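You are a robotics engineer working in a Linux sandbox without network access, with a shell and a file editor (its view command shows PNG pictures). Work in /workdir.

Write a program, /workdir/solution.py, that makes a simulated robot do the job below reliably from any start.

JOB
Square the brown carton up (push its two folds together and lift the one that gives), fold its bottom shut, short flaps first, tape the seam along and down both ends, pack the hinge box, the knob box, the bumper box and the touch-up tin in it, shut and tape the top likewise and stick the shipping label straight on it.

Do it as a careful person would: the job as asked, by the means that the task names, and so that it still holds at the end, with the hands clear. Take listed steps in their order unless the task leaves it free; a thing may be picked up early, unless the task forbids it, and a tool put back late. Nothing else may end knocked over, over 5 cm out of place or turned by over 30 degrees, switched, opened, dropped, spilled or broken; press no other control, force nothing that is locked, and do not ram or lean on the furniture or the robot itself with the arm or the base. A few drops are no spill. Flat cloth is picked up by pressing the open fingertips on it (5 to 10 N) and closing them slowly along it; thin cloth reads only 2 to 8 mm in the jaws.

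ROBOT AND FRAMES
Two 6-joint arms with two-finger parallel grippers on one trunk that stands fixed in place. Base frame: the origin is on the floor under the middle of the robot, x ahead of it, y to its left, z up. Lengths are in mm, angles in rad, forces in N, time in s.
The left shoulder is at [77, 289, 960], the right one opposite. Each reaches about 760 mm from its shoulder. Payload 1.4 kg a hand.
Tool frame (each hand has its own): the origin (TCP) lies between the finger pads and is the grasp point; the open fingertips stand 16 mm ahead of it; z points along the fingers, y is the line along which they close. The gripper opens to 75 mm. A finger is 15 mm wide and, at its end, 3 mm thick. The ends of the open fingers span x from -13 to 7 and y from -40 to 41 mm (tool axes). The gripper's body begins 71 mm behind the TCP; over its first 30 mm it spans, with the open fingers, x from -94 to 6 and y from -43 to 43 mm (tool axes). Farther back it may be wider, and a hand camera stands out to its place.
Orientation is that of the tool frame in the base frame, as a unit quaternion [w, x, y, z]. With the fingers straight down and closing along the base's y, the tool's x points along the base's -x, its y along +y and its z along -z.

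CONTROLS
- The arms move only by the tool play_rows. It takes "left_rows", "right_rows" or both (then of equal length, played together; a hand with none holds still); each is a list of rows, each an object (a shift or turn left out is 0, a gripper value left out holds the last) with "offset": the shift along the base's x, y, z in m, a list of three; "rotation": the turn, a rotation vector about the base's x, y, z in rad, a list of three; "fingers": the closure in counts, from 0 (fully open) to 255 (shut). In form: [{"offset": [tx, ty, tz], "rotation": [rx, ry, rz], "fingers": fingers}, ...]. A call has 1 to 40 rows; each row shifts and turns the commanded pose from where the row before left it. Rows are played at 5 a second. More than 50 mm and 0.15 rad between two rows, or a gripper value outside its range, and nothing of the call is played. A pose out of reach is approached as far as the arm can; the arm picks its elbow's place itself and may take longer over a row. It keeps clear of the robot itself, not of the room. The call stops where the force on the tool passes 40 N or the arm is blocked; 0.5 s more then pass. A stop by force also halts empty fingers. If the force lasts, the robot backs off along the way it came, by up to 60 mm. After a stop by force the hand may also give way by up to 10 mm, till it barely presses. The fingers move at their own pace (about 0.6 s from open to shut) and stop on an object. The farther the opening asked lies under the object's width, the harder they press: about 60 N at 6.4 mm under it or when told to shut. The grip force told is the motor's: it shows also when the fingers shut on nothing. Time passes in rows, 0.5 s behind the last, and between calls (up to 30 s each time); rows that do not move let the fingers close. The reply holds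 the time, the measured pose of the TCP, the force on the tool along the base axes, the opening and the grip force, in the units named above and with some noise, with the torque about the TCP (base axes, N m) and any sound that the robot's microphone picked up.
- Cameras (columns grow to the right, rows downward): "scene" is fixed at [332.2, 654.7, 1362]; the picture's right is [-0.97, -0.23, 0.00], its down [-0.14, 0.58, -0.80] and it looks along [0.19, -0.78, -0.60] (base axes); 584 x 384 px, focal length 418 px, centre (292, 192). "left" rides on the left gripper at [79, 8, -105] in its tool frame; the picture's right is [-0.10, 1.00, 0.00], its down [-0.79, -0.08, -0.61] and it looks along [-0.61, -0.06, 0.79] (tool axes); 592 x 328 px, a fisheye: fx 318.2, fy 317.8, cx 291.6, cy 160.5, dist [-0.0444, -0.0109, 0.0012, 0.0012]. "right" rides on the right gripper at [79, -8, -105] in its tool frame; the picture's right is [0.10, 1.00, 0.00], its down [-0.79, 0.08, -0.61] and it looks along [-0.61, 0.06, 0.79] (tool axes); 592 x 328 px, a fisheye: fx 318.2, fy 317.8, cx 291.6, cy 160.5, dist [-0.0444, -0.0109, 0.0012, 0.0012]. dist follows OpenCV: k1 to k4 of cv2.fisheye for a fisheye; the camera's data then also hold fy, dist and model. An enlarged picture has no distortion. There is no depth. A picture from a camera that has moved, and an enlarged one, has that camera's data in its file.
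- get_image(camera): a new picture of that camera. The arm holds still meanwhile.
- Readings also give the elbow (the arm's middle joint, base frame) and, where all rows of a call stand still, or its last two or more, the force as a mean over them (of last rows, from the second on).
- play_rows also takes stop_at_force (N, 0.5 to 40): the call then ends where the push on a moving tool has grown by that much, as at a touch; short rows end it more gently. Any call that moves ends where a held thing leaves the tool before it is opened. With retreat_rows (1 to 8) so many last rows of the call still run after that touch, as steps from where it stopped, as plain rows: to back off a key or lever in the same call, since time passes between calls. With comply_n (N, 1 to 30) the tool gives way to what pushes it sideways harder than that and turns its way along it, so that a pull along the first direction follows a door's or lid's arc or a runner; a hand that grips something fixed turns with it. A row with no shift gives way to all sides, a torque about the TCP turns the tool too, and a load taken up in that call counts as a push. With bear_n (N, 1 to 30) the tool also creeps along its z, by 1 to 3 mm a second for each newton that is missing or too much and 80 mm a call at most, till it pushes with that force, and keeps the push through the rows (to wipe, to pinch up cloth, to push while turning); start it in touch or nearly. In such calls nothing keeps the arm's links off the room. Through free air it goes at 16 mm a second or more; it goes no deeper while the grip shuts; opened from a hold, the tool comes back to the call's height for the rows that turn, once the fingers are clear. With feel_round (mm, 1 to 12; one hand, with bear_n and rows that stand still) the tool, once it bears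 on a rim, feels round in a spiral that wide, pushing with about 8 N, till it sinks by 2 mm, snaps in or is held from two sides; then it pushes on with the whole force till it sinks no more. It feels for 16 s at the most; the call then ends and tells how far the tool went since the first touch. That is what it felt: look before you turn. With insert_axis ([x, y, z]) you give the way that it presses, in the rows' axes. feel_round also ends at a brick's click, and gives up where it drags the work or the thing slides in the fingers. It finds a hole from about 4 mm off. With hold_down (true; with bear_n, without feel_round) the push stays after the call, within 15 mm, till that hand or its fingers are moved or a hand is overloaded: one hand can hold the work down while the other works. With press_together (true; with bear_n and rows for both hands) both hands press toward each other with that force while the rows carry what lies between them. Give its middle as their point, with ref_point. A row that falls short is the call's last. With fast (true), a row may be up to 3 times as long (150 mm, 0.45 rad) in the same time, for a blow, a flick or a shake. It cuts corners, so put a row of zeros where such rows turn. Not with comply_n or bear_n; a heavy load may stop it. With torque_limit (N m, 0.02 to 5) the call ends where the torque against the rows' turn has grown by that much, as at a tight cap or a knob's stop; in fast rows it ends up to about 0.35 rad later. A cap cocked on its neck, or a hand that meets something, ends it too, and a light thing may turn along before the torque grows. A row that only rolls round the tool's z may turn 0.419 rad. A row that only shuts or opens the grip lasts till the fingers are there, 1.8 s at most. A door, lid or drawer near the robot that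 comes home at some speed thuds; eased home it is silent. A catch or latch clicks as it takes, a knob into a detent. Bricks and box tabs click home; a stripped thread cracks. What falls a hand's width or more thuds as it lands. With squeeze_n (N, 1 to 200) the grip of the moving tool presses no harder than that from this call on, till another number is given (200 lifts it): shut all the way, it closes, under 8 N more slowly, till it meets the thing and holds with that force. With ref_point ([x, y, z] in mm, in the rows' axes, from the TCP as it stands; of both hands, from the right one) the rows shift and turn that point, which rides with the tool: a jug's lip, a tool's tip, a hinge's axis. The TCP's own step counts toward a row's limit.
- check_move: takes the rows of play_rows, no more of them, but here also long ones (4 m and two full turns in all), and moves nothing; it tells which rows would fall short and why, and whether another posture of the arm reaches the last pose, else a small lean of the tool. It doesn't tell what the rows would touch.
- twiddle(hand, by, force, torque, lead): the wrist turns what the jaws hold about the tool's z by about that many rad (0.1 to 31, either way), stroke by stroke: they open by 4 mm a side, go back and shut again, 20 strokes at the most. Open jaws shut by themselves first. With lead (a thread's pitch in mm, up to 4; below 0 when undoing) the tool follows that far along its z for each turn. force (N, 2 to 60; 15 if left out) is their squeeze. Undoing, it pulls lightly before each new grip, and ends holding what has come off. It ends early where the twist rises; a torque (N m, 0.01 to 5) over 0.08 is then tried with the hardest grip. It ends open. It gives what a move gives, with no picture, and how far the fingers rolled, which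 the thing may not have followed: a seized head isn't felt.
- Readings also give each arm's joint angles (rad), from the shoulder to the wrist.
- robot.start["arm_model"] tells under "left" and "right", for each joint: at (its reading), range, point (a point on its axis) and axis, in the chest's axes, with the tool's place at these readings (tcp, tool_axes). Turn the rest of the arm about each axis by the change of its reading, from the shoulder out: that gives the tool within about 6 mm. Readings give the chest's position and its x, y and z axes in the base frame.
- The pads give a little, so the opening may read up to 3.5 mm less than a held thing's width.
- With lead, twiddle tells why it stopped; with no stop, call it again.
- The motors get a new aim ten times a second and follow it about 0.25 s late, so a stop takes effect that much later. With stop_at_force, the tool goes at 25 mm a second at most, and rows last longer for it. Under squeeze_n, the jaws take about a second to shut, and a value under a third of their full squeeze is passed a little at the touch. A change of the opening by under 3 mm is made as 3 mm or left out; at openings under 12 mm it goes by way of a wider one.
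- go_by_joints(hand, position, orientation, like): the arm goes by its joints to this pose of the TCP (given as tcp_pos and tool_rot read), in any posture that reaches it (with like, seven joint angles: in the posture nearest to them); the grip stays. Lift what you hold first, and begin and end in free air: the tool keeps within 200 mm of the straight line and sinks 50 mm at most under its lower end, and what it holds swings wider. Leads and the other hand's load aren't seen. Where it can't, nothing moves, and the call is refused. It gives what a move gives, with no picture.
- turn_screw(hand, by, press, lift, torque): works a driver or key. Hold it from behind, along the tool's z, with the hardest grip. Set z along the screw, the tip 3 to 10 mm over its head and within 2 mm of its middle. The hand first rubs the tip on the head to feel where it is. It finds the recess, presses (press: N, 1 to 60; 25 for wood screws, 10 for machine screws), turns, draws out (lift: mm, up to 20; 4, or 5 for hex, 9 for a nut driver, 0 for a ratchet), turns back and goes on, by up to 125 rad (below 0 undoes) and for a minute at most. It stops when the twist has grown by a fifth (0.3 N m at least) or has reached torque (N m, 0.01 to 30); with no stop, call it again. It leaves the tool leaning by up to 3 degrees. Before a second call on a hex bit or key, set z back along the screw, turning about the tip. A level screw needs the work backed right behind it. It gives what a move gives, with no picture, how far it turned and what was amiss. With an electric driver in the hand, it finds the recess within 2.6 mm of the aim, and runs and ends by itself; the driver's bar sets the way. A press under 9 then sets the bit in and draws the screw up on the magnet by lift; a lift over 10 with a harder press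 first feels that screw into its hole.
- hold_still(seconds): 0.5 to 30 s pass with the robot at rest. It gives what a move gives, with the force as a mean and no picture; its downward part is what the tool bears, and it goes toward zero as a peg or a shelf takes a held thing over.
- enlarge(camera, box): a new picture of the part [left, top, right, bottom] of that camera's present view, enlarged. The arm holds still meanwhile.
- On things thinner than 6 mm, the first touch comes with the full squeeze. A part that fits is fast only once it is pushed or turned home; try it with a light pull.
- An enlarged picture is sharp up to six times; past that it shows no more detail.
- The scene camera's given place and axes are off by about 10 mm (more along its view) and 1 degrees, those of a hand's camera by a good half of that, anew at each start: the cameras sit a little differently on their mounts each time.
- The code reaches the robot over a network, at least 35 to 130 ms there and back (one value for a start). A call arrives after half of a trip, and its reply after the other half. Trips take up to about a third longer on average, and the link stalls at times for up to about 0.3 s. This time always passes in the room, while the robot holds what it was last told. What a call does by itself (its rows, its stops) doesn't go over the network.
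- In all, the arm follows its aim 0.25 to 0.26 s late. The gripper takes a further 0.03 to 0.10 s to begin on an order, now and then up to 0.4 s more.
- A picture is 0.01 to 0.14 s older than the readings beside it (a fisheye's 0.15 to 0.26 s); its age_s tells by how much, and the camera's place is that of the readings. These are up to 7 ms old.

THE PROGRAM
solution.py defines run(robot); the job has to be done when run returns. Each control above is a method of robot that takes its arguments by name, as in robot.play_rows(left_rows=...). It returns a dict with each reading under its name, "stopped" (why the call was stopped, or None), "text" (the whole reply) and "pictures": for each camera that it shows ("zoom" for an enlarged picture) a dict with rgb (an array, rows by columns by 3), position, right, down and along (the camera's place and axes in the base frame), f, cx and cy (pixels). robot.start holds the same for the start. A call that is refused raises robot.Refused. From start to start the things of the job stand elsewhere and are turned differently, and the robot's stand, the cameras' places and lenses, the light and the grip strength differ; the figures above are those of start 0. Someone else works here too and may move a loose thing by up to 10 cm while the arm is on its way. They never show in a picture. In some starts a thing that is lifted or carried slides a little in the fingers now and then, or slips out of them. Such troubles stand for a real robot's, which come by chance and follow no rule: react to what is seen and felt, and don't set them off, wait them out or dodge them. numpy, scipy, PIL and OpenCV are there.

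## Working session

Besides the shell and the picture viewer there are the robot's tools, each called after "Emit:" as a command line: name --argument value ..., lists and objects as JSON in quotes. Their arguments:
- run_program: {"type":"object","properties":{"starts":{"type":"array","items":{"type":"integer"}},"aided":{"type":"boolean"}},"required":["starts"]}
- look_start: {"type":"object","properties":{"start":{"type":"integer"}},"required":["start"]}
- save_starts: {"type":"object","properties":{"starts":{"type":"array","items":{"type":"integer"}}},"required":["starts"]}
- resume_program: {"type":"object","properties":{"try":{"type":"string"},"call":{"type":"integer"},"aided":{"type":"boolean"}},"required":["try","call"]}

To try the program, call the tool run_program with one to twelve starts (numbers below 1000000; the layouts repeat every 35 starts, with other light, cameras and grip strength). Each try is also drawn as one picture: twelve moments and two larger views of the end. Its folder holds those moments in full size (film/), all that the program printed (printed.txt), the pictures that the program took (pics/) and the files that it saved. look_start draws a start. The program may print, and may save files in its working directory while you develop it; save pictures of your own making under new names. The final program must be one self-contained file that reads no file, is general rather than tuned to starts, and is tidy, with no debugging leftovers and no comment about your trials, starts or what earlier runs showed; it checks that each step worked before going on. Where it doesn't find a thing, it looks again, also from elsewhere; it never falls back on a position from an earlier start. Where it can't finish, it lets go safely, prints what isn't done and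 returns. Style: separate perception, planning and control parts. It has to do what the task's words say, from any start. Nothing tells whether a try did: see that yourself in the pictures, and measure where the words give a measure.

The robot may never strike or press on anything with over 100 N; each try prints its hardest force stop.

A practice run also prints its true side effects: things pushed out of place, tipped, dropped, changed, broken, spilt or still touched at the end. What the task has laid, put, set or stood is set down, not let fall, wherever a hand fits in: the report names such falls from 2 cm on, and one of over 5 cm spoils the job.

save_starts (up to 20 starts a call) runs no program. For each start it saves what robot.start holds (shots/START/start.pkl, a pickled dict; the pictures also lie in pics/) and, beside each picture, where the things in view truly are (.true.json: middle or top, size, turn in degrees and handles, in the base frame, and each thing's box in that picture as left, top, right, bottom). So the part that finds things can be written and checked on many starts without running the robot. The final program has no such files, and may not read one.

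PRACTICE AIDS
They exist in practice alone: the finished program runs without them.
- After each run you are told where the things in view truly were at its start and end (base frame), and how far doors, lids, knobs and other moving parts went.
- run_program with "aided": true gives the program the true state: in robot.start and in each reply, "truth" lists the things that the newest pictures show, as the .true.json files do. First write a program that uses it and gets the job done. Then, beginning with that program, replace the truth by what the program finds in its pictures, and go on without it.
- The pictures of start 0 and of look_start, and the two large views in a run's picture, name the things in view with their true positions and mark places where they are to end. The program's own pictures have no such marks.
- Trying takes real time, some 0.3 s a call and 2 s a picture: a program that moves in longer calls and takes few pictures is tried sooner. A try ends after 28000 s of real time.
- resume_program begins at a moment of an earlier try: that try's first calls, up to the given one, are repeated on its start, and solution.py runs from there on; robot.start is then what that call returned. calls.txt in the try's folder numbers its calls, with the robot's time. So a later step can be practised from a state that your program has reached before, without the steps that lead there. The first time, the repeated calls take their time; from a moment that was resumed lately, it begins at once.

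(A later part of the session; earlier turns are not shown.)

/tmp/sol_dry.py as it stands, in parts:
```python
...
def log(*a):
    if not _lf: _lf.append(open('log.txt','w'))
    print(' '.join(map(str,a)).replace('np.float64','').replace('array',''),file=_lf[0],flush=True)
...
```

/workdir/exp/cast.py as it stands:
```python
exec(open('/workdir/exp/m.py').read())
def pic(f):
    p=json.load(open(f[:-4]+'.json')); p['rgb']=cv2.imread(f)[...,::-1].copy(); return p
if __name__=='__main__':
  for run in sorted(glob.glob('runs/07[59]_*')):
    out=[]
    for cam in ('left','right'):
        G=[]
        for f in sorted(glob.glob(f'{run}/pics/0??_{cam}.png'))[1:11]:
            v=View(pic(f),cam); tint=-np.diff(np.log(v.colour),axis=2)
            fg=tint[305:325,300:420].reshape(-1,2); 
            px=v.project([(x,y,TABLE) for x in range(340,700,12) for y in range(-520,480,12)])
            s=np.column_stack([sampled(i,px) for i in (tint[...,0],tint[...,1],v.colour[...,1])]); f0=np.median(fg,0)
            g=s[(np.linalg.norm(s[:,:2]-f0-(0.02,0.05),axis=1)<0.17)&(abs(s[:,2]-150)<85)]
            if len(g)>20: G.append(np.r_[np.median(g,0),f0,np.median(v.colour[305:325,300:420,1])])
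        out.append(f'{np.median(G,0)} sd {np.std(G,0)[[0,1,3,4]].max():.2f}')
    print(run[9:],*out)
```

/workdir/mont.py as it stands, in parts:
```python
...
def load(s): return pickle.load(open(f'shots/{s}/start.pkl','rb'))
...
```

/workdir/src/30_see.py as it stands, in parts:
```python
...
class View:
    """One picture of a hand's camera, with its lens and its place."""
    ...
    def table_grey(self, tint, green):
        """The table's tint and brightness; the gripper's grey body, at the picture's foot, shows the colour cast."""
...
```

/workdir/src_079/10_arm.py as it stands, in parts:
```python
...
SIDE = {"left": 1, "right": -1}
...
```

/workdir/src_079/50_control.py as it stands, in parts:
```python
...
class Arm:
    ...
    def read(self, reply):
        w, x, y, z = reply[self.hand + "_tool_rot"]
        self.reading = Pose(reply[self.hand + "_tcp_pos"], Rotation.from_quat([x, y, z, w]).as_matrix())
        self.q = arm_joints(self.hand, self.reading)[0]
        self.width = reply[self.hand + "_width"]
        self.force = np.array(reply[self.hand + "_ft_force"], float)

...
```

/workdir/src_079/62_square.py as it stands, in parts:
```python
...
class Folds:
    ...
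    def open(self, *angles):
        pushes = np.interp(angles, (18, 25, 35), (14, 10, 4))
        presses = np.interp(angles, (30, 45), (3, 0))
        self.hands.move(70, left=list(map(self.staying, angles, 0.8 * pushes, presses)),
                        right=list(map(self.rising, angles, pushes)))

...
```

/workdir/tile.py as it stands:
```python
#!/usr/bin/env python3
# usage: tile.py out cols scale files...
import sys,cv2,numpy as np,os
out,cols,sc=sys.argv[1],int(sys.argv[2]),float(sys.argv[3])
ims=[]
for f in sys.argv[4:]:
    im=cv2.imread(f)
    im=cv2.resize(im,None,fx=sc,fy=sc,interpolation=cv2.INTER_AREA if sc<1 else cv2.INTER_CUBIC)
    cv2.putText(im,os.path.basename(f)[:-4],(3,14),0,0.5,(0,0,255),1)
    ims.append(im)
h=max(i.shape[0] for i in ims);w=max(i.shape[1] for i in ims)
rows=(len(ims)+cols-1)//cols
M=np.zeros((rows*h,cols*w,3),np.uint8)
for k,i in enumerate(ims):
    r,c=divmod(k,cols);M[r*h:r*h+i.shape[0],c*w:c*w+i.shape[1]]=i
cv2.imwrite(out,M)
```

Emit:
save_starts --starts '[1000,1001,1002,1003,1004,1005,1006,1007,1008,1009,1010,1011,1012,1013,1014,1015,1016,1017,1018,1019]'

```text
shots/1000: start.pkl, pics/000_scene.true.json, pics/000_right.true.json, pics/000_left.true.json
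shots/1001: start.pkl, pics/000_scene.true.json, pics/000_right.true.json, pics/000_left.true.json
shots/1002: start.pkl, pics/000_scene.true.json, pics/000_right.true.json, pics/000_left.true.json
shots/1003: start.pkl, pics/000_scene.true.json, pics/000_right.true.json, pics/000_left.true.json
shots/1004: start.pkl, pics/000_scene.true.json, pics/000_right.true.json, pics/000_left.true.json
shots/1005: start.pkl, pics/000_scene.true.json, pics/000_right.true.json, pics/000_left.true.json
shots/1006: start.pkl, pics/000_scene.true.json, pics/000_right.true.json, pics/000_left.true.json
shots/1007: start.pkl, pics/000_scene.true.json, pics/000_right.true.json, pics/000_left.true.json
shots/1008: start.pkl, pics/000_scene.true.json, pics/000_right.true.json, pics/000_left.true.json
shots/1009: start.pkl, pics/000_scene.true.json, pics/000_right.true.json, pics/000_left.true.json
shots/1010: start.pkl, pics/000_scene.true.json, pics/000_right.true.json, pics/000_left.true.json
shots/1011: start.pkl, pics/000_scene.true.json, pics/000_right.true.json, pics/000_left.true.json
shots/1012: start.pkl, pics/000_scene.true.json, pics/000_right.true.json, pics/000_left.true.json
shots/1013: start.pkl, pics/000_scene.true.json, pics/000_right.true.json, pics/000_left.true.json
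shots/1014: start.pkl, pics/000_scene.true.json, pics/000_right.true.json, pics/000_left.true.json
shots/1015: start.pkl, pics/000_scene.true.json, pics/000_right.true.json, pics/000_left.true.json
shots/1016: start.pkl, pics/000_scene.true.json, pics/000_right.true.json, pics/000_left.true.json
shots/1017: start.pkl, pics/000_scene.true.json, pics/000_right.true.json, pics/000_left.true.json
shots/1018: start.pkl, pics/000_scene.true.json, pics/000_right.true.json, pics/000_left.true.json
shots/1019: start.pkl, pics/000_scene.true.json, pics/000_right.true.json, pics/000_left.true.json
```

View /workdir/runs/079_start145/film.png

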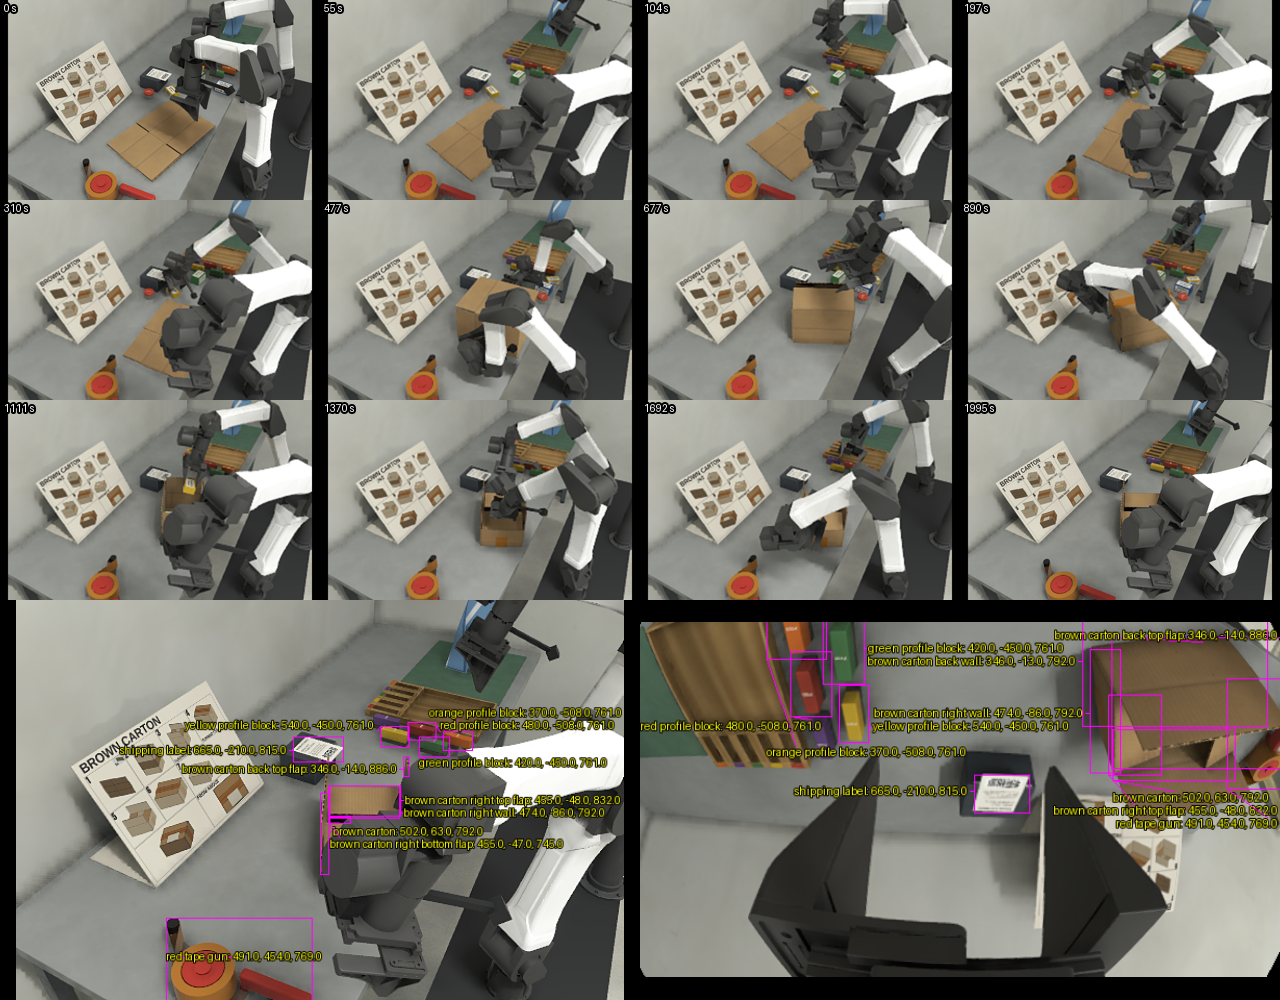

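```bash
cd /workdir && A=$(ls runs/079_start145/pics/*.png | awk -F/ '{n=substr($NF,1,3)+0} n>=590&&n<=740'); echo $A | sed 's,runs/079_start145/pics/,,g'; B=$(ls runs/079_start143/pics/???_*.png | awk -F/ '{n=substr($NF,1,3)+0} n>=745&&n<=795'); echo $B | sed 's,runs/079_start143/pics/,,g'; python3 tile.py v/a.png 4 0.6 $(echo $A | tr ' ' '\n' | tail -16) $(echo $B | tr ' ' '\n' | head -8); sed -n 752,782p runs/079_start143/calls.txt | tr '\n' ';'
cat > /tmp/a.py <<'E'
__name__='x'; exec(open('/workdir/exp/cast.py').read())
R=[]
for f in glob.glob('shots/*/pics/000_[lr]*.png')+glob.glob('runs/07[0459]*/pics/000_[lr]*.png'):
    cam=f.split('_')[-1][:-4]
    p=pickle.load(open(f.split('pics')[0]+'start.pkl','rb'))['pictures'][cam] if f[0]=='s' else pic(f)
    v=View(p,cam); tint=-np.diff(np.log(v.colour),axis=2); m=int(v.centre[0])+60*SIDE[cam]
    R.append((*v.table_grey(tint,v.colour[...,1]),*np.median(tint[-16:-2,m-45:m+45],axis=(0,1)),*np.percentile(v.colour[-16:-2,m-45:m+45,1],(50,90))))
R=np.array(R); print(len(R)); print(np.percentile(R,(0,2,10,50,90,98,100),axis=0)); print(np.percentile(R[:,3:5]-R[:,:2],(0,2,50,98,100),axis=0))
E
python3 /tmp/a.py
```

```text
593_right.png 629_right.png 632_right.png 661_right.png 664_right.png 696_right.png 699_right.png 725_right.png 728_left.png 732_right.png 736_left.png 738_right.png
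746_left.png 789_left.png 792_right.png 795_left.png
752 1468.7 s play_rows;753 1470.3 s play_rows;754 1471.5 s play_rows;755 1473.3 s play_rows;756 1474.9 s play_rows;757 1476.0 s hold_still;758 1476.1 s get_image;759 1478.8 s play_rows;760 1483.1 s play_rows;761 1484.2 s hold_still;762 1484.3 s get_image;763 1487.8 s play_rows;764 1488.9 s hold_still;765 1489.0 s get_image;766 1490.9 s play_rows;767 1492.0 s hold_still;768 1493.0 s play_rows;769 1494.2 s play_rows;770 1495.3 s hold_still;771 1496.3 s play_rows;772 1497.3 s play_rows;773 1499.4 s play_rows;774 1503.8 s play_rows;775 1504.9 s hold_still;776 1505.7 s go_by_joints;777 1506.9 s play_rows;778 1508.6 s play_rows;779 1509.7 s hold_still;780 1510.5 s go_by_joints;781 1511.7 s play_rows;782 1515.7 s play_rows;212
[[ -0.24  -0.04  97.89  -0.23  -0.04  24.35  34.12]
 [ -0.06   0.04 104.61  -0.05   0.04  31.29  38.73]
 [ -0.03   0.06 111.78  -0.01   0.07  39.2   45.61]
 [  0.02   0.12 127.56   0.04   0.12  52.26  57.32]
 [  0.05   0.15 145.28   0.07   0.17  66.81  81.32]
 [  0.08   0.17 163.68   0.1    0.18  77.11 173.38]
 [  0.1    0.18 170.49   0.13   0.21 178.21 227.48]]
[[-0.01 -0.02]
 [ 0.   -0.01]
 [ 0.02  0.01]
 [ 0.03  0.03]
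 [ 0.05  0.06]]
```

View /workdir/v/a.png

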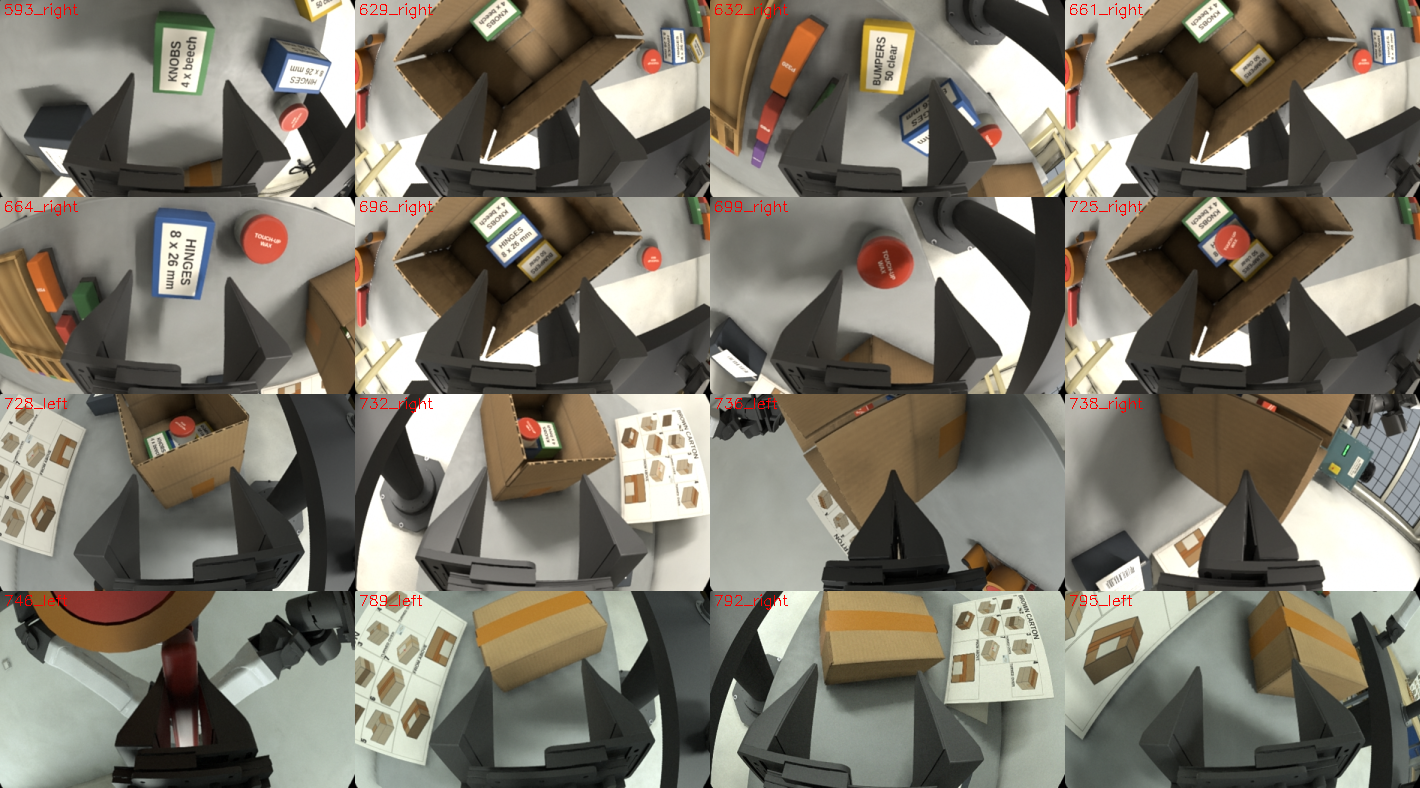

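Emit:
run_program --starts '[148,145,154]' --aided true

```text
start 148: the program ran to its end; ended at 481 s after 235 calls; force stops 0; side effects: none; picture: runs/081_start148/film.png
truly, at the start (base frame, mm): hinge box middle [325.0, -199.0, 762.0], turned -158.0 degrees; brown carton inside top [380.0, 155.0, 828.0], turned -90.0 degrees; knob box middle [343.0, -383.0, 765.0], turned -12.0 degrees; bumper box middle [368.0, -297.0, 754.0], turned 104.0 degrees; touch-up tin middle [454.0, -314.0, 758.0], turned -143.0 degrees; shipping label middle [615.0, -260.0, 815.0], turned -90.0 degrees; orange profile block middle [320.0, -558.0, 761.0], turned -90.0 degrees; green profile block middle [370.0, -500.0, 761.0], turned -90.0 degrees; red profile block middle [430.0, -558.0, 761.0], turned -90.0 degrees; brown carton back bottom flap middle [331.0, -15.0, 752.0], turned to 0.0 degrees (shut 90.0, open 0.0); brown carton front bottom flap middle [331.0, 155.0, 742.0], turned to 0.0 degrees (shut 90.0, open 0.0); brown carton left bottom flap middle [335.0, 190.0, 749.0], turned to 0.0 degrees (shut 90.0, open 0.0); brown carton right bottom flap middle [335.0, -50.0, 745.0], turned to -0.0 degrees (shut 90.0, open 0.0); yellow profile block middle [490.0, -500.0, 761.0], turned -90.0 degrees; brown carton back wall middle [425.0, -15.0, 752.0], turned to 178.0 degrees (shut 90.0, open 0.0); brown carton left wall middle [425.0, 190.0, 749.0], turned to 2.0 degrees (shut 90.0, open 0.0)
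truly, at the end (base frame, mm): brown carton middle [374.0, 114.0, 876.0], turned -153.0 degrees; hinge box middle [450.0, -421.0, 762.0], turned 179.0 degrees; knob box middle [343.0, -383.0, 765.0], turned -12.0 degrees; bumper box middle [368.0, -297.0, 754.0], turned 104.0 degrees; touch-up tin middle [454.0, -314.0, 758.0], turned -143.0 degrees; shipping label middle [615.0, -260.0, 815.0], turned -90.0 degrees; brown carton front bottom flap middle [389.0, 83.0, 953.0], turned to 53.4 degrees (shut 90.0, open 0.0); brown carton back bottom flap middle [436.0, -10.0, 953.0], turned to 53.2 degrees (shut 90.0, open 0.0); brown carton right bottom flap middle [342.0, 1.0, 917.0], turned to 97.9 degrees (shut 90.0, open 0.0); brown carton back wall middle [452.0, -41.0, 876.0], turned to 90.4 degrees (shut 90.0, open 0.0); brown carton right wall middle [304.0, -19.0, 876.0], turned to 89.6 degrees (shut 90.0, open 0.0); brown carton left bottom flap middle [483.0, 73.0, 918.0], turned to 96.5 degrees (shut 90.0, open 0.0); brown carton left wall middle [521.0, 92.0, 876.0], turned to 89.6 degrees (shut 90.0, open 0.0); brown carton front top flap middle [374.0, 114.0, 783.0], turned to 0.4 degrees (shut 90.0, open 0.0); brown carton right top flap middle [304.0, -18.0, 787.0], turned to -0.0 degrees (shut 90.0, open 0.0); brown carton back top flap middle [451.0, -40.0, 783.0], turned to 1.2 degrees (shut 90.0, open 0.0)
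truly, parts that move: brown carton back bottom flap turns from 90 (shut) to 0 (open) degrees: 0 at the start, 0 to 90.6 on the way, 53.2 at the end; brown carton front bottom flap turns from 90 (shut) to 0 (open) degrees: 0 at the start, 0 to 90.7 on the way, 53.4 at the end; brown carton left bottom flap turns from 90 (shut) to 0 (open) degrees: 0 at the start, 0 to 159.1 on the way, 96.5 at the end; brown carton right bottom flap turns from 90 (shut) to 0 (open) degrees: -0 at the start, -0 to 162 on the way, 97.9 at the end; brown carton back wall turns from 90 (shut) to 0 (open) degrees: 178 at the start, 45 to 178 on the way, 90.4 at the end; brown carton left wall turns from 90 (shut) to 0 (open) degrees: 2 at the start, 2 to 135 on the way, 89.6 at the end; brown carton right wall turns from 90 (shut) to 0 (open) degrees: 2 at the start, 2 to 135 on the way, 89.6 at the end; brown carton back top flap turns from 90 (shut) to 0 (open) degrees: 0 at the start, 0 to 3.9 on the way, 1.2 at the end

start 145: the program ran to its end; ended at 431 s after 235 calls; force stops 0; side effects: none; picture: runs/081_start145/film.png
truly, at the start (base frame, mm): brown carton middle [496.0, 195.0, 742.0], turned -106.0 degrees; hinge box middle [342.0, -330.0, 762.0], turned -6.0 degrees; brown carton inside top [453.0, 207.0, 828.0], turned -106.0 degrees; knob box middle [496.0, -353.0, 765.0], turned -99.0 degrees; bumper box middle [572.0, -178.0, 754.0], turned 147.0 degrees; touch-up tin middle [665.0, -100.0, 758.0], turned 19.0 degrees; shipping label middle [665.0, -210.0, 815.0], turned -90.0 degrees; brown carton back bottom flap middle [360.0, 57.0, 752.0], turned to 0.0 degrees (shut 90.0, open 0.0); brown carton front bottom flap middle [406.0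, 221.0, 742.0], turned to 0.0 degrees (shut 90.0, open 0.0); brown carton left bottom flap middle [419.0, 253.0, 749.0], turned to 0.0 degrees (shut 90.0, open 0.0); brown carton right bottom flap middle [354.0, 22.0, 745.0], turned to -0.0 degrees (shut 90.0, open 0.0); brown carton right wall middle [441.0, -2.0, 745.0], turned to 2.0 degrees (shut 90.0, open 0.0); brown carton back wall middle [450.0, 32.0, 752.0], turned to 178.0 degrees (shut 90.0, open 0.0); brown carton left wall middle [506.0, 229.0, 749.0], turned to 2.0 degrees (shut 90.0, open 0.0); brown carton right top flap middle [528.0, -26.0, 745.0], turned to -0.0 degrees (shut 90.0, open 0.0); green profile block middle [420.0, -450.0, 761.0], turned -90.0 degrees
truly, at the end (base frame, mm): brown carton middle [328.0, 55.0, 876.0], turned -90.0 degrees; hinge box middle [342.0, -330.0, 762.0], turned -6.0 degrees; knob box middle [496.0, -353.0, 765.0], turned -99.0 degrees; bumper box middle [319.0, -432.0, 754.0], turned -146.0 degrees; touch-up tin middle [323.0, -240.0, 758.0], turned 84.0 degrees; shipping label middle [665.0, -210.0, 815.0], turned -90.0 degrees; brown carton left bottom flap middle [416.0, 174.0, 966.0], turned to -0.0 degrees (shut 90.0, open 0.0); brown carton right bottom flap middle [414.0, -69.0, 966.0], turned to 0.0 degrees (shut 90.0, open 0.0); brown carton left wall middle [416.0, 174.0, 876.0], turned to 88.8 degrees (shut 90.0, open 0.0); brown carton right wall middle [415.0, -69.0, 876.0], turned to 88.8 degrees (shut 90.0, open 0.0); brown carton front bottom flap middle [329.0, 55.0, 970.0], turned to 0.8 degrees (shut 90.0, open 0.0); brown carton left top flap middle [416.0, 174.0, 787.0], turned to -0.0 degrees (shut 90.0, open 0.0); brown carton back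 bottom flap middle [502.0, 50.0, 970.0], turned to 0.0 degrees (shut 90.0, open 0.0); brown carton right top flap middle [414.0, -69.0, 787.0], turned to 0.0 degrees (shut 90.0, open 0.0); brown carton front top flap middle [329.0, 55.0, 783.0], turned to 0.1 degrees (shut 90.0, open 0.0); red tape gun middle [510.0, 479.0, 769.0], turned -40.0 degrees
truly, parts that move: brown carton back bottom flap turns from 90 (shut) to 0 (open) degrees: 0 at the start, 0 to 0 on the way, 0 at the end; brown carton front bottom flap turns from 90 (shut) to 0 (open) degrees: 0 at the start, 0 to 0.9 on the way, 0.8 at the end; brown carton left bottom flap turns from 90 (shut) to 0 (open) degrees: 0 at the start, 0 to 0 on the way, -0 at the end; brown carton right bottom flap turns from 90 (shut) to 0 (open) degrees: -0 at the start, -0 to -0 on the way, 0 at the end; brown carton right wall turns from 90 (shut) to 0 (open) degrees: 2 at the start, 2 to 135 on the way, 88.8 at the end; brown carton back wall turns from 90 (shut) to 0 (open) degrees: 178 at the start, 45 to 178 on the way, 91.2 at the end; brown carton left wall turns from 90 (shut) to 0 (open) degrees: 2 at the start, 2 to 135 on the way, 88.8 at the end; brown carton right top flap turns from 90 (shut) to 0 (open) degrees: -0 at the start, -0 to -0 on the way, 0 at the end

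start 154: the program ran to its end; ended at 389 s after 235 calls; force stops 0; side effects: none; picture: runs/081_start154/film.png
truly, at the start (base frame, mm): brown carton middle [525.0, 105.0, 742.0], turned -90.0 degrees; hinge box middle [575.0, -438.0, 762.0], turned -21.0 degrees; brown carton inside top [480.0, 105.0, 828.0], turned -90.0 degrees; knob box middle [442.0, -261.0, 765.0], turned 44.0 degrees; bumper box middle [561.0, -321.0, 754.0], turned -11.0 degrees; touch-up tin middle [714.0, -90.0, 758.0], turned -74.0 degrees; shipping label middle [715.0, -310.0, 815.0], turned -90.0 degrees; orange profile block middle [420.0, -608.0, 761.0], turned -90.0 degrees; brown carton front bottom flap middle [431.0, 105.0, 742.0], turned to 0.0 degrees (shut 90.0, open 0.0); brown carton left bottom flap middle [435.0, 140.0, 749.0], turned to 0.0 degrees (shut 90.0, open 0.0); green profile block middle [470.0, -550.0, 761.0], turned -90.0 degrees; brown carton back bottom flap middle [431.0, -65.0, 752.0], turned to 0.0 degrees (shut 90.0, open 0.0); brown carton right bottom flap middle [435.0, -100.0, 745.0], turned to -0.0 degrees (shut 90.0, open 0.0); brown carton left wall middle [525.0, 140.0, 749.0], turned to 2.0 degrees (shut 90.0, open 0.0); red profile block middle [530.0, -608.0, 761.0], turned -90.0 degrees; brown carton back wall middle [525.0, -65.0, 752.0], turned to 178.0 degrees (shut 90.0, open 0.0)
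truly, at the end (base frame, mm): hinge box middle [471.0, -470.0, 762.0], turned 0.0 degrees; knob box middle [368.0, -517.0, 765.0], turned 0.0 degrees; bumper box middle [374.0, -437.0, 754.0], turned 1.0 degrees; touch-up tin middle [379.0, -351.0, 758.0], turned -77.0 degrees; shipping label middle [715.0, -310.0, 815.0], turned -90.0 degrees; brown carton left wall middle [435.0, 101.0, 828.0], turned to 92.8 degrees (shut 90.0, open 0.0); brown carton right wall middle [448.0, -142.0, 829.0], turned to 92.8 degrees (shut 90.0, open 0.0); brown carton right bottom flap middle [358.0, -147.0, 828.0], turned to -0.0 degrees (shut 90.0, open 0.0); brown carton left bottom flap middle [345.0, 97.0, 828.0], turned to 0.0 degrees (shut 90.0, open 0.0); brown carton left top flap middle [525.0, 105.0, 829.0], turned to 0.9 degrees (shut 90.0, open 0.0); brown carton right top flap middle [537.0, -137.0, 828.0], turned to -0.0 degrees (shut 90.0, open 0.0); brown carton back wall middle [441.0, -16.0, 915.0], turned to 87.2 degrees (shut 90.0, open 0.0); brown carton back bottom flap middle [347.0, -21.0, 915.0], turned to 0.0 degrees (shut 90.0, open 0.0); brown carton back top flap middle [535.0, -11.0, 915.0], turned to 0.0 degrees (shut 90.0, open 0.0); brown carton front bottom flap middle [348.0, -30.0, 742.0], turned to 0.4 degrees (shut 90.0, open 0.0); red tape gun middle [585.0, 401.0, 769.0], turned -49.0 degrees
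truly, parts that move: brown carton front bottom flap turns from 90 (shut) to 0 (open) degrees: 0 at the start, 0 to 0.5 on the way, 0.4 at the end; brown carton left bottom flap turns from 90 (shut) to 0 (open) degrees: 0 at the start, 0 to 0 on the way, 0 at the end; brown carton back bottom flap turns from 90 (shut) to 0 (open) degrees: 0 at the start, 0 to 0 on the way, 0 at the end; brown carton right bottom flap turns from 90 (shut) to 0 (open) degrees: -0 at the start, -0 to -0 on the way, -0 at the end; brown carton left wall turns from 90 (shut) to 0 (open) degrees: 2 at the start, 2 to 135 on the way, 92.8 at the end; brown carton back wall turns from 90 (shut) to 0 (open) degrees: 178 at the start, 45 to 178 on the way, 87.2 at the end; brown carton left top flap turns from 90 (shut) to 0 (open) degrees: 0 at the start, 0 to 1 on the way, 0.9 at the end; brown carton front top flap turns from 90 (shut) to 0 (open) degrees: 0 at the start, 0 to 0 on the way, 0 at the end
```

```bash
cd /workdir; for s in 148 145 154; do echo == $s; grep -n "STOP\|TEXT\|FAIL\|^CAL" runs/081_start$s/log.txt | cut -c1-420; done; grep -h "out of reach\|STOP" runs/0[67]*/log.txt | cut -c1-260 | tail -22;  A=$(ls runs/079_start145/pics/*.png | awk -F/ '{n=substr($NF,1,3)+0} n>=740&&n<=800'); B=$(ls runs/079_start143/pics/???_*.png | awk -F/ '{n=substr($NF,1,3)+0} n>=800&&n<=900'); python3 tile.py v/a.png 4 0.6 $(echo $A | tr ' ' '\n' | head -8) $(echo $B | tr ' ' '\n' | head -12)
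```

```text
== 148
25:CAL [422.5 163.9 -88.8] 0.7376884777987416
== 145
25:CAL [ 489.9  198.1 -105.3] 0.7789407531651538
== 154
25:CAL [518.7  99.  -90.6] 0.7321517158634039
  STOP 226 stopped in row 37 (left hand): the arm was blocked; the commanded pose is now the measured one
  STOP 196 stopped in row 4 (left hand): the force on the tool passed its limit at 40 N (the readings are from after the stop); the commanded pose is now the measured one [(([416.8, 315.3, 741.8]), [418.0, 310.1, 758.3]), (([ 413.1, -146.3,  741.3]), [418.9, -
  STOP 881 stopped in row 7 (left hand): the held thing left the tool; the commanded pose is now the measured one [(([491.2, 428.4, 815. ]), [490.7, 459.6, 804.4]), (([ 385.5, -159.1, 1000.7]), [384.4, -162.4, 1006.4])]
  STOP 202 stopped in row 4 (right hand): the force on the tool passed its limit at 40 N (the readings are from after the stop); the commanded pose is now the measured one [(([427.9, 318.5, 743. ]), [431.3, 318.4, 755.0]), (([ 406.4, -140.3,  739.3]), [413.7, 
  TEXT 432 right hand out of reach, approached as far as the arm can: row 1 (row 1: the arm would meet the robot's body; short by 22.0 mm and 0.017 rad)
  STOP 493 stopped in row 2 (right hand): the arm was blocked; the commanded pose is now the measured one [(([ 189.3,  495. , 1067.7]), [196.3, 496.1, 1061.1]), (([426.8,  22.2, 844.3]), [442.9, 39.4, 973.3])]
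  STOP 535 stopped in row 1 (right hand): the arm was blocked; the commanded pose is now the measured one [(([ 189.3,  495. , 1067.7]), [196.0, 495.7, 1062.1]), (([424.6,  22.6, 848.8]), [444.1, 36.4, 969.2])]
  STOP 577 stopped in row 4 (right hand): the arm was blocked; the commanded pose is now the measured one [(([ 189.3,  495. , 1067.7]), [195.0, 495.4, 1063.0]), (([424.8,  21.9, 848.8]), [445.4, 37.1, 968.5])]
  STOP 618 stopped in row 2 (right hand): the arm was blocked; the commanded pose is now the measured one [(([ 189.3,  495. , 1067.7]), [195.4, 496.1, 1061.8]), (([423.5,  23.2, 844.6]), [442.5, 33.3, 972.8])]
  STOP 346 stopped in row 2 (left hand): the force on the tool passed its limit at 40 N (the readings are from after the stop); the commanded pose is now the measured one [(([371. , 509.3, 747. ]), [383.6, 512.9, 762.0]), (([ 278.5, -318.9, 1051.4]), [287.1, -
  STOP 643 stopped in row 4 (right hand): the held thing left the tool; the commanded pose is now the measured one [(([ 200.3,  497.3, 1068. ]), [205.4, 499.4, 1067.0]), (([ 326. , -291.2,  826.9]), [322.3, -287.7, 816.9])]
  TEXT 535 left hand out of reach, approached as far as the arm can: row 18 (row 18: the arm can't take that pose from this posture; short by 8.0 mm and 0.052 rad)
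  STOP 258 stopped in row 3 (right hand): the force on the tool passed its limit at 40 N (the readings are from after the stop); the commanded pose is now the measured one [(([415.8, 211.2, 752.4]), [418.5, 216.7, 757.5]), (([ 426.3, -165.2,  786.3]), [421.0, 
  STOP 362 stopped in row 3 (right hand): the force on the tool passed its limit at 40 N (the readings are from after the stop); the commanded pose is now the measured one [(([412.7, 214.9, 752.1]), [416.0, 221.6, 756.9]), (([ 426.1, -164.6,  783.9]), [425.3, 
  STOP 399 stopped in row 4 (right hand): the force on the tool passed its limit at 40 N (the readings are from after the stop); the commanded pose is now the measured one [(([415.7, 245. , 752.6]), [414.6, 243.9, 777.7]), (([ 416.2, -206.8,  759.1]), [420.7, 
  STOP 702 stopped in row 4 (right hand): the held thing left the tool; the commanded pose is now the measured one [(([ 188.7,  484.8, 1063.8]), [196.9, 485.7, 1058.3]), (([ 487. , -373. ,  831.7]), [480.6, -366.3, 811.3])]
  STOP 624 stopped in row 5 (right hand): the held thing left the tool; the commanded pose is now the measured one [(([ 184.9,  486.4, 1063.2]), [189.9, 489.2, 1064.2]), (([399.2,  31.3, 973.7]), [468.8, -286.7, 934.5])]
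  STOP 584 stopped in row 6 (right hand): the held thing left the tool; the commanded pose is now the measured one [(([ 192.1,  490.5, 1066. ]), [193.4, 489.9, 1063.2]), (([416.4,  40.4, 998. ]), [457.8, -230.3, 957.6])]
  STOP 197 stopped in row 6 (right hand): the held thing left the tool; the commanded pose is now the measured one [(([ 193.9,  488.7, 1051.9]), [200.4, 494.3, 1051.9]), (([ 625.5, -294. ,  817.7]), [633.6, -296.6, 828.3])]
  TEXT 306 left hand out of reach, approached as far as the arm can: row 2 (row 2: the arm would meet the other arm; short by 9.0 mm and 0.035 rad)
  TEXT 309 left hand out of reach, approached as far as the arm can: row 2 (row 2: the arm would meet the other arm; short by 8.0 mm and 0.035 rad)
  TEXT 311 left hand out of reach, approached as far as the arm can: row 2 (row 2: the arm would meet the other arm; short by 11.0 mm and 0.052 rad)
```

View /workdir/v/a.png

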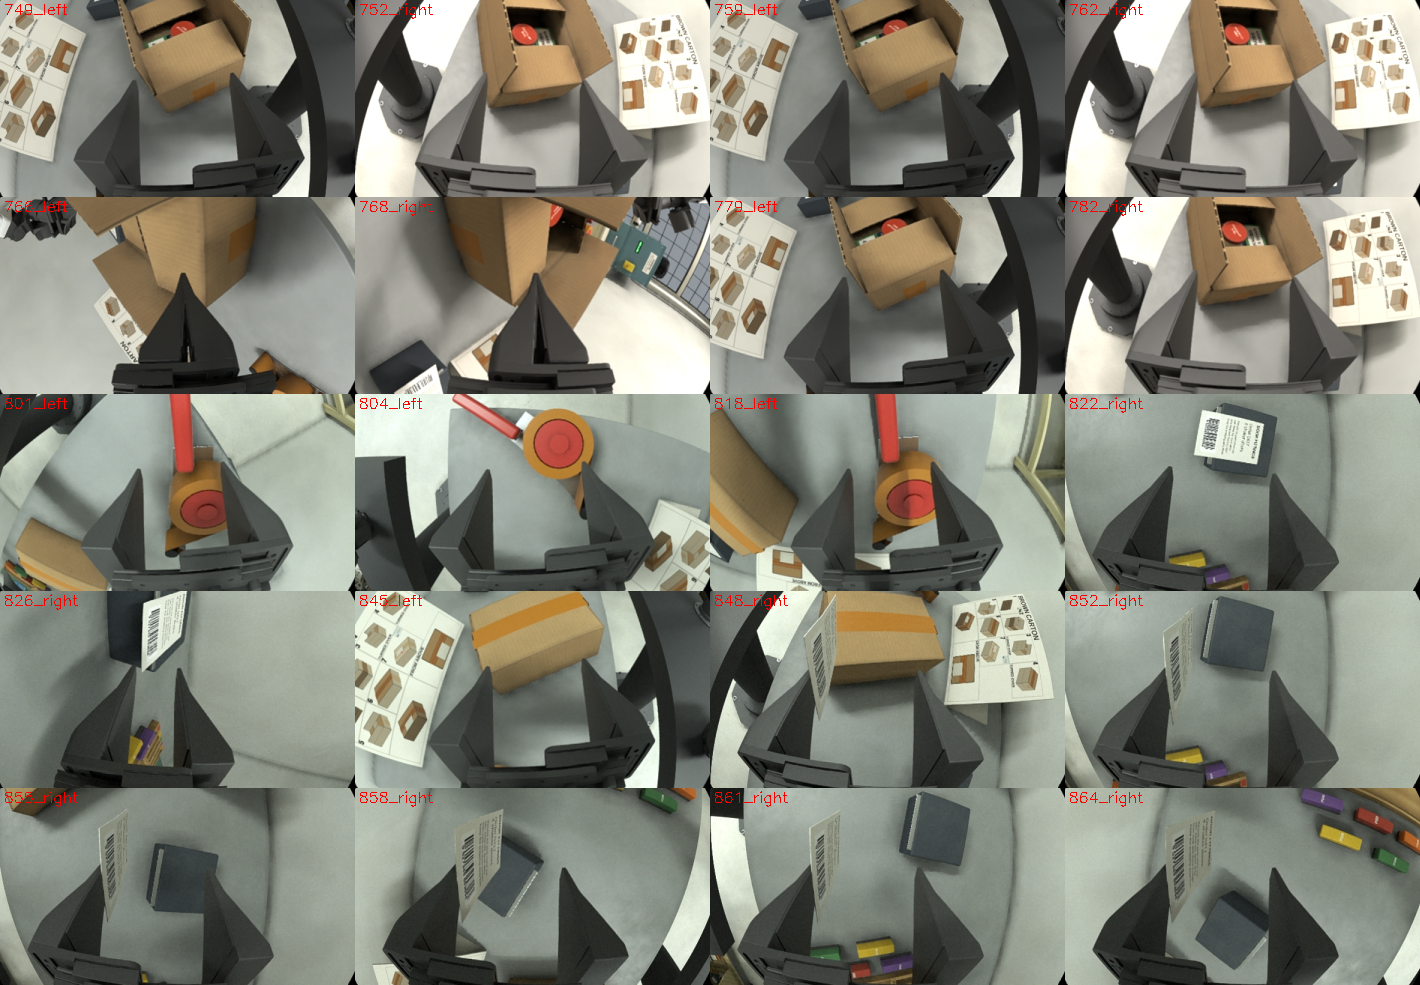

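```bash
cd /workdir && sed -n 168,183p runs/079_start148/calls.txt | tr '\n' ';'; echo; sed -n 104,134p runs/079_start145/calls.txt | tr '\n' ';'; echo; sed -n 826,845p runs/079_start143/calls.txt | tr '\n' ';'; echo;  sed -n 306,324p runs/079_start150/calls.txt | tr '\n' ';'; echo; grep -l "meet the other" runs/0[67]*/log.txt; grep -B6 -m1 "meet the other" $(grep -l "meet the other" runs/0[67]*/log.txt | tail -1) | cut -c1-200; cat src/40_plan.py; sed -n '/^def fit_carton/,/^def /p' src/35_find.py; sed -n '/^def arm_spheres/,/^def /p;/^HAND_SPH/,/^$/p' src/10_arm.py
```

```text
168 314.3 s play_rows;169 318.1 s play_rows;170 319.1 s hold_still;171 319.2 s get_image;172 320.4 s hold_still;173 320.4 s get_image;174 321.6 s hold_still;175 322.6 s play_rows;176 323.6 s play_rows;177 328.9 s play_rows;178 337.4 s hold_still;179 338.5 s play_rows;180 339.4 s go_by_joints;181 340.2 s go_by_joints;182 341.2 s play_rows;183 342.0 s go_by_joints;
104 191.6 s get_image;105 193.1 s play_rows;106 194.1 s hold_still;107 195.1 s play_rows;108 196.0 s play_rows;109 197.0 s play_rows;110 198.1 s play_rows;111 199.2 s hold_still;112 200.2 s play_rows;113 202.1 s play_rows;114 203.7 s play_rows;115 208.2 s play_rows;116 208.9 s go_by_joints;117 210.3 s play_rows;118 211.1 s go_by_joints;119 211.8 s play_rows;120 212.6 s go_by_joints;121 214.6 s play_rows;122 219.0 s play_rows;123 220.1 s play_rows;124 221.2 s hold_still;125 222.2 s play_rows;126 223.1 s play_rows;127 224.9 s play_rows;128 226.6 s play_rows;129 228.4 s play_rows;130 231.4 s play_rows;131 232.4 s hold_still;132 233.2 s go_by_joints;133 234.4 s play_rows;134 238.8 s play_rows;
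826 1617.1 s hold_still;827 1617.2 s get_image;828 1624.1 s play_rows;829 1625.2 s hold_still;830 1625.3 s get_image;831 1632.6 s play_rows;832 1633.7 s hold_still;833 1633.8 s get_image;834 1641.2 s play_rows;835 1642.3 s hold_still;836 1642.4 s get_image;837 1650.2 s play_rows;838 1651.3 s hold_still;839 1651.4 s get_image;840 1659.6 s play_rows;841 1660.7 s hold_still;842 1660.8 s get_image;843 1668.6 s play_rows;844 1669.7 s hold_still;845 1669.8 s get_image;
306 589.7 s play_rows;307 590.8 s hold_still;308 591.7 s play_rows;309 592.7 s play_rows;310 593.8 s play_rows;311 595.4 s play_rows;312 596.4 s hold_still;313 596.5 s get_image;314 598.9 s play_rows;315 601.0 s play_rows;316 602.6 s play_rows;317 603.7 s hold_still;318 604.5 s go_by_joints;319 605.7 s play_rows;320 609.7 s play_rows;321 610.8 s hold_still;322 611.6 s go_by_joints;323 612.9 s play_rows;324 618.4 s play_rows;
runs/063_start8/log.txt
runs/074_start99/log.txt
   BARE [0.0, 0.0]
#302 t594.9 l aim [359.5 141.6 973.8] err [-2.9  0.3 -3.2] [0.  0.9 0.3] P [ 0.3 -0.3 -0. ] w 0.0 g 10
#303 t596.0 l aim [359.5 141.6 973.8] err [-0.2 -0.1 -1. ] [-0.2  0.5  0.1] P [ 0.4 -0.2  0.2] w 0.0 g 5
#304 t601.3 l aim [361.6  98.6 874.7] err [-1.3  0.3 -0.8] [0.1 0.3 0.1] P [ 0.2  3.1 -1.2] w 0.0 g 21
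#304 t601.3 r aim [364.1 -99.5 874.7] err [ 1.  -0.9 -1.1] [-0.3  0.4 -0.4] P [-0.1 -3.2 -2.4] w 0.0 g 22
  FOLD {1: (156.2808941275979), 3: (157.34584793645348)}
  TEXT 306 left hand out of reach, approached as far as the arm can: row 2 (row 2: the arm would meet the other arm; short by 9.0 mm and 0.035 rad)
# ----------------------------------------------------------------------------
# Planning: free ways for an arm
# ----------------------------------------------------------------------------

FIXTURES = [(Pose((650, 0, TABLE - 100)), (950, 3000, 200)), (Pose((0, 0, 775)), (240, 900, 200))]


def ease(arm, pose, other, obstacles):
    """The room that a tool pose leaves to joint limits, the other arm and obstacles: 1 is plenty, 0 is none."""
    q, margin = arm.build.joints(pose)
    if margin < 0:
        return margin / 0.05 - 2
    spheres = arm.spheres_at(q)
    distance = cdist(spheres[:, :3], pose(arm.contact + np.outer((-0.5, 0, 0.5), arm.opening * EY))).min(1)
    far = distance > 22
    room = box_gaps(spheres[far], obstacles + FIXTURES) / np.minimum(20, distance[far] / 6)
    return min(1, margin / 0.25, arm_gap(spheres, other) / 20, body_gap(pose) / 15, room.min())


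def climb(score, size, step):
    """The numbers near zero with the best score that a random search finds."""
    best = np.zeros(size)
    most = score(best)
    for stride in np.geomspace(step, step / 10, 40 * size):
        if most > 0.95:
            break
        chosen = RANDOM.random(size) < max(0.3, 2 / size)
        trial = best * RANDOM.choice((1, 1, 0.9)) + stride * RANDOM.normal(size=size) * chosen * RANDOM.random()
        value = score(trial)
        if value > most:
            best, most = trial, value
    return best, most


def eases(hands, paths, scenes):
    """The ease of every pose in the hands' paths, which run in step through scenes of obstacles."""
    values = []
    for hand, path in paths.items():
        other = hands[OTHER[hand]]
        for index, (pose, obstacles) in enumerate(zip(path, scenes)):
            partner = paths[other.hand][index] if other.hand in paths else other.aim.pose
            values.append(ease(hands[hand], pose, other.spheres_at(other.build.joints(partner)[0]), obstacles))
    return values


def tuned(hands, paths, scenes, size, searches=1):
    """The numbers near zero for which the hands' paths through the scenes leave the arms room."""
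    def score(numbers):
        values = eases(hands, paths(numbers), scenes(numbers))
        return 0.7 * min(values) + 0.3 * np.mean(values) - 0.7 * numbers @ numbers

    best, most = climb(score, size, 0.4)
    for _ in range(searches - 1 if most < 0.6 else 0):
        best, most = max((best, most), climb(score, size, 0.3), key=lambda found: found[1])
    log("  LEAN", np.degrees(best), np.array(eases(hands, paths(best), scenes(best))))
    return best


def leaned(hands, paths, scenes):
    """The hands' paths, with each tool turned about its contact as little as gives the arms room."""
    def turned(numbers):
        return {hand: [Pose(pose(hands[hand].contact), turn(rotvec) @ pose.R) @ Pose(-hands[hand].contact)
                       for pose, rotvec in zip(path, np.linspace(*ends, len(path)))]
                for (hand, path), ends in zip(paths.items(), numbers.reshape(-1, 2, 3))}

    return turned(tuned(hands, turned, lambda numbers: scenes, 6 * len(paths)))


def find_way(arm, other, obstacles, start, goal):
    """Closely spaced joint angles from start to goal that keep an arm clear of all else."""
    def room(q):
        spheres = arm.spheres_at(q)
        tool, (foot, shoulder, *_, knuckle), _ = arm_chain(arm.hand, q)
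        return min(arm_gap(spheres, other), box_gaps(spheres, obstacles + FIXTURES).min(),
                   body_gap(tool) + 15, (knuckle - foot) @ unit(shoulder - foot) - 60)

    def between(a, b, step):
        return np.linspace(a, b, int(np.abs((b - a) * (1, 1, 1, 0.6, 0.5, 0.4)).max() / step) + 2)

    def free(a, b):
        return all(room(q) > min(25, *(gap + 25 * np.abs(q - end).max() for end, gap in ends))
                   for q in RANDOM.permutation(between(a, b, 0.06)))

    ends = [(q, room(q) - 4) for q in (start, goal)]
    low, high = JOINT_RANGE[:, 0] + (0.1, 0.1, 0.5, 0.1, 0.25, 0.1), JOINT_RANGE[:, 1] - (0.1, 0.1, 0.1, 0.1, 0.25, 0.1)
    for attempt in range(600):
        scatter = RANDOM.normal(size=(2, 6)) * min(0.7, attempt / 120)
        lift = vec(0, -1, -0.3, 0.5, 0, 0) * min(0.6, attempt / 15)
        stops = np.clip(np.linspace(start, goal, 9)[[1, 7]] + lift + scatter, low, high)
        legs = [start, *stops, goal] if attempt else [start, goal]
        if all(free(a, b) for a, b in zip(legs, legs[1:])):
            return np.vstack([[start]] + [between(a, b, 0.03)[1:] for a, b in zip(legs, legs[1:])])
    raise Failure(f"there is no free way for the {arm.hand} arm")


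def vantage(arm, target, offset, other, obstacles):
    """A tool pose whose camera sees a target above the fingertips, from about an offset away."""
    sight = Pose(arm.build.mount.p, ry(-22))

    def pose(spin, numbers):
        away = turn(numbers[:3]) @ offset
        return Pose(target + away, axes(-away, EY) @ rz(spin + 90 * numbers[3])) @ sight.inverse()

    def score(spin, numbers):
        return ease(arm, pose(spin, numbers), other, obstacles) - 3 * numbers[:3] @ numbers[:3]

    found = {}
    for spin in sorted(range(-160, 200, 20), key=lambda spin: abs(spin) / 1000 - score(spin, np.zeros(4)))[:5]:
        numbers, most = climb(functools.partial(score, spin), 4, 0.5)
        found[most] = pose(spin, numbers)
        if most > 0.2:
            break
    return found[max(found)]


def fit_carton(views, carton):
    """The carton's place and angles near what is expected, and the share of its outline that fits."""
    def shaped(x):
        return Carton(carton.nudged(*x[:3]).pose, carton.corner + x[3], carton.lower, carton.upper + x[4:])

    flat = carton.corner < 10
    spread = np.r_[15, 15, 5, 0.1 if flat or carton.lower.any() else 5, [0.1 if flat else 10] * 4]
    fits = [match(views, LOOKS["carton"], lambda x: shaped(x).solids, np.r_[shift, np.zeros(5)], spread)
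            for shift in carton_shifts(views, carton)]
    numbers, doubt, share = max(fits, key=lambda found: found[2])
    log("   FC", numbers, doubt, [round(f[2], 2) for f in fits], shaped(numbers).corner, shaped(numbers).upper)
    found = shaped(numbers)
    lying, hollow = abs(found.pose.R[2, 2]) < 0.5, evenness(views, found) < 0.4
    odd = found.corner > 80 and (hollow if lying else not hollow and found.upper.max() < 25)
    sealed = found.upper.min() > 75 and tape_share(views, found) > 0.7
    return found, share * (doubt[:2].max() < 3) - 0.25 * odd + 0.15 * sealed


def tape_share(views, carton):
def arm_spheres(hand, q, width, held=()):
    """The bulk of a whole arm in the base frame, with that of a thing held in the tool frame."""
    tool, (_, shoulder, elbow, wrist, knuckle, _), joint_axes = arm_chain(hand, q)
    motor = SIDE[hand] * joint_axes[4]
    crook = elbow + 60 * cross(unit(wrist - elbow), joint_axes[1])
    return np.vstack([placed(tool, np.vstack([hand_spheres(round(width)), *held])),
                      spheres_along(knuckle + 40 * motor, knuckle + 70 * motor, 34, 2),
                      spheres_along(wrist, knuckle + 50 * motor, (42, 34), 3), spheres_along(crook, wrist, 36, 7),
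                      spheres_along(shoulder, elbow, 48, 6)])


def arm_gap(one, other):
```

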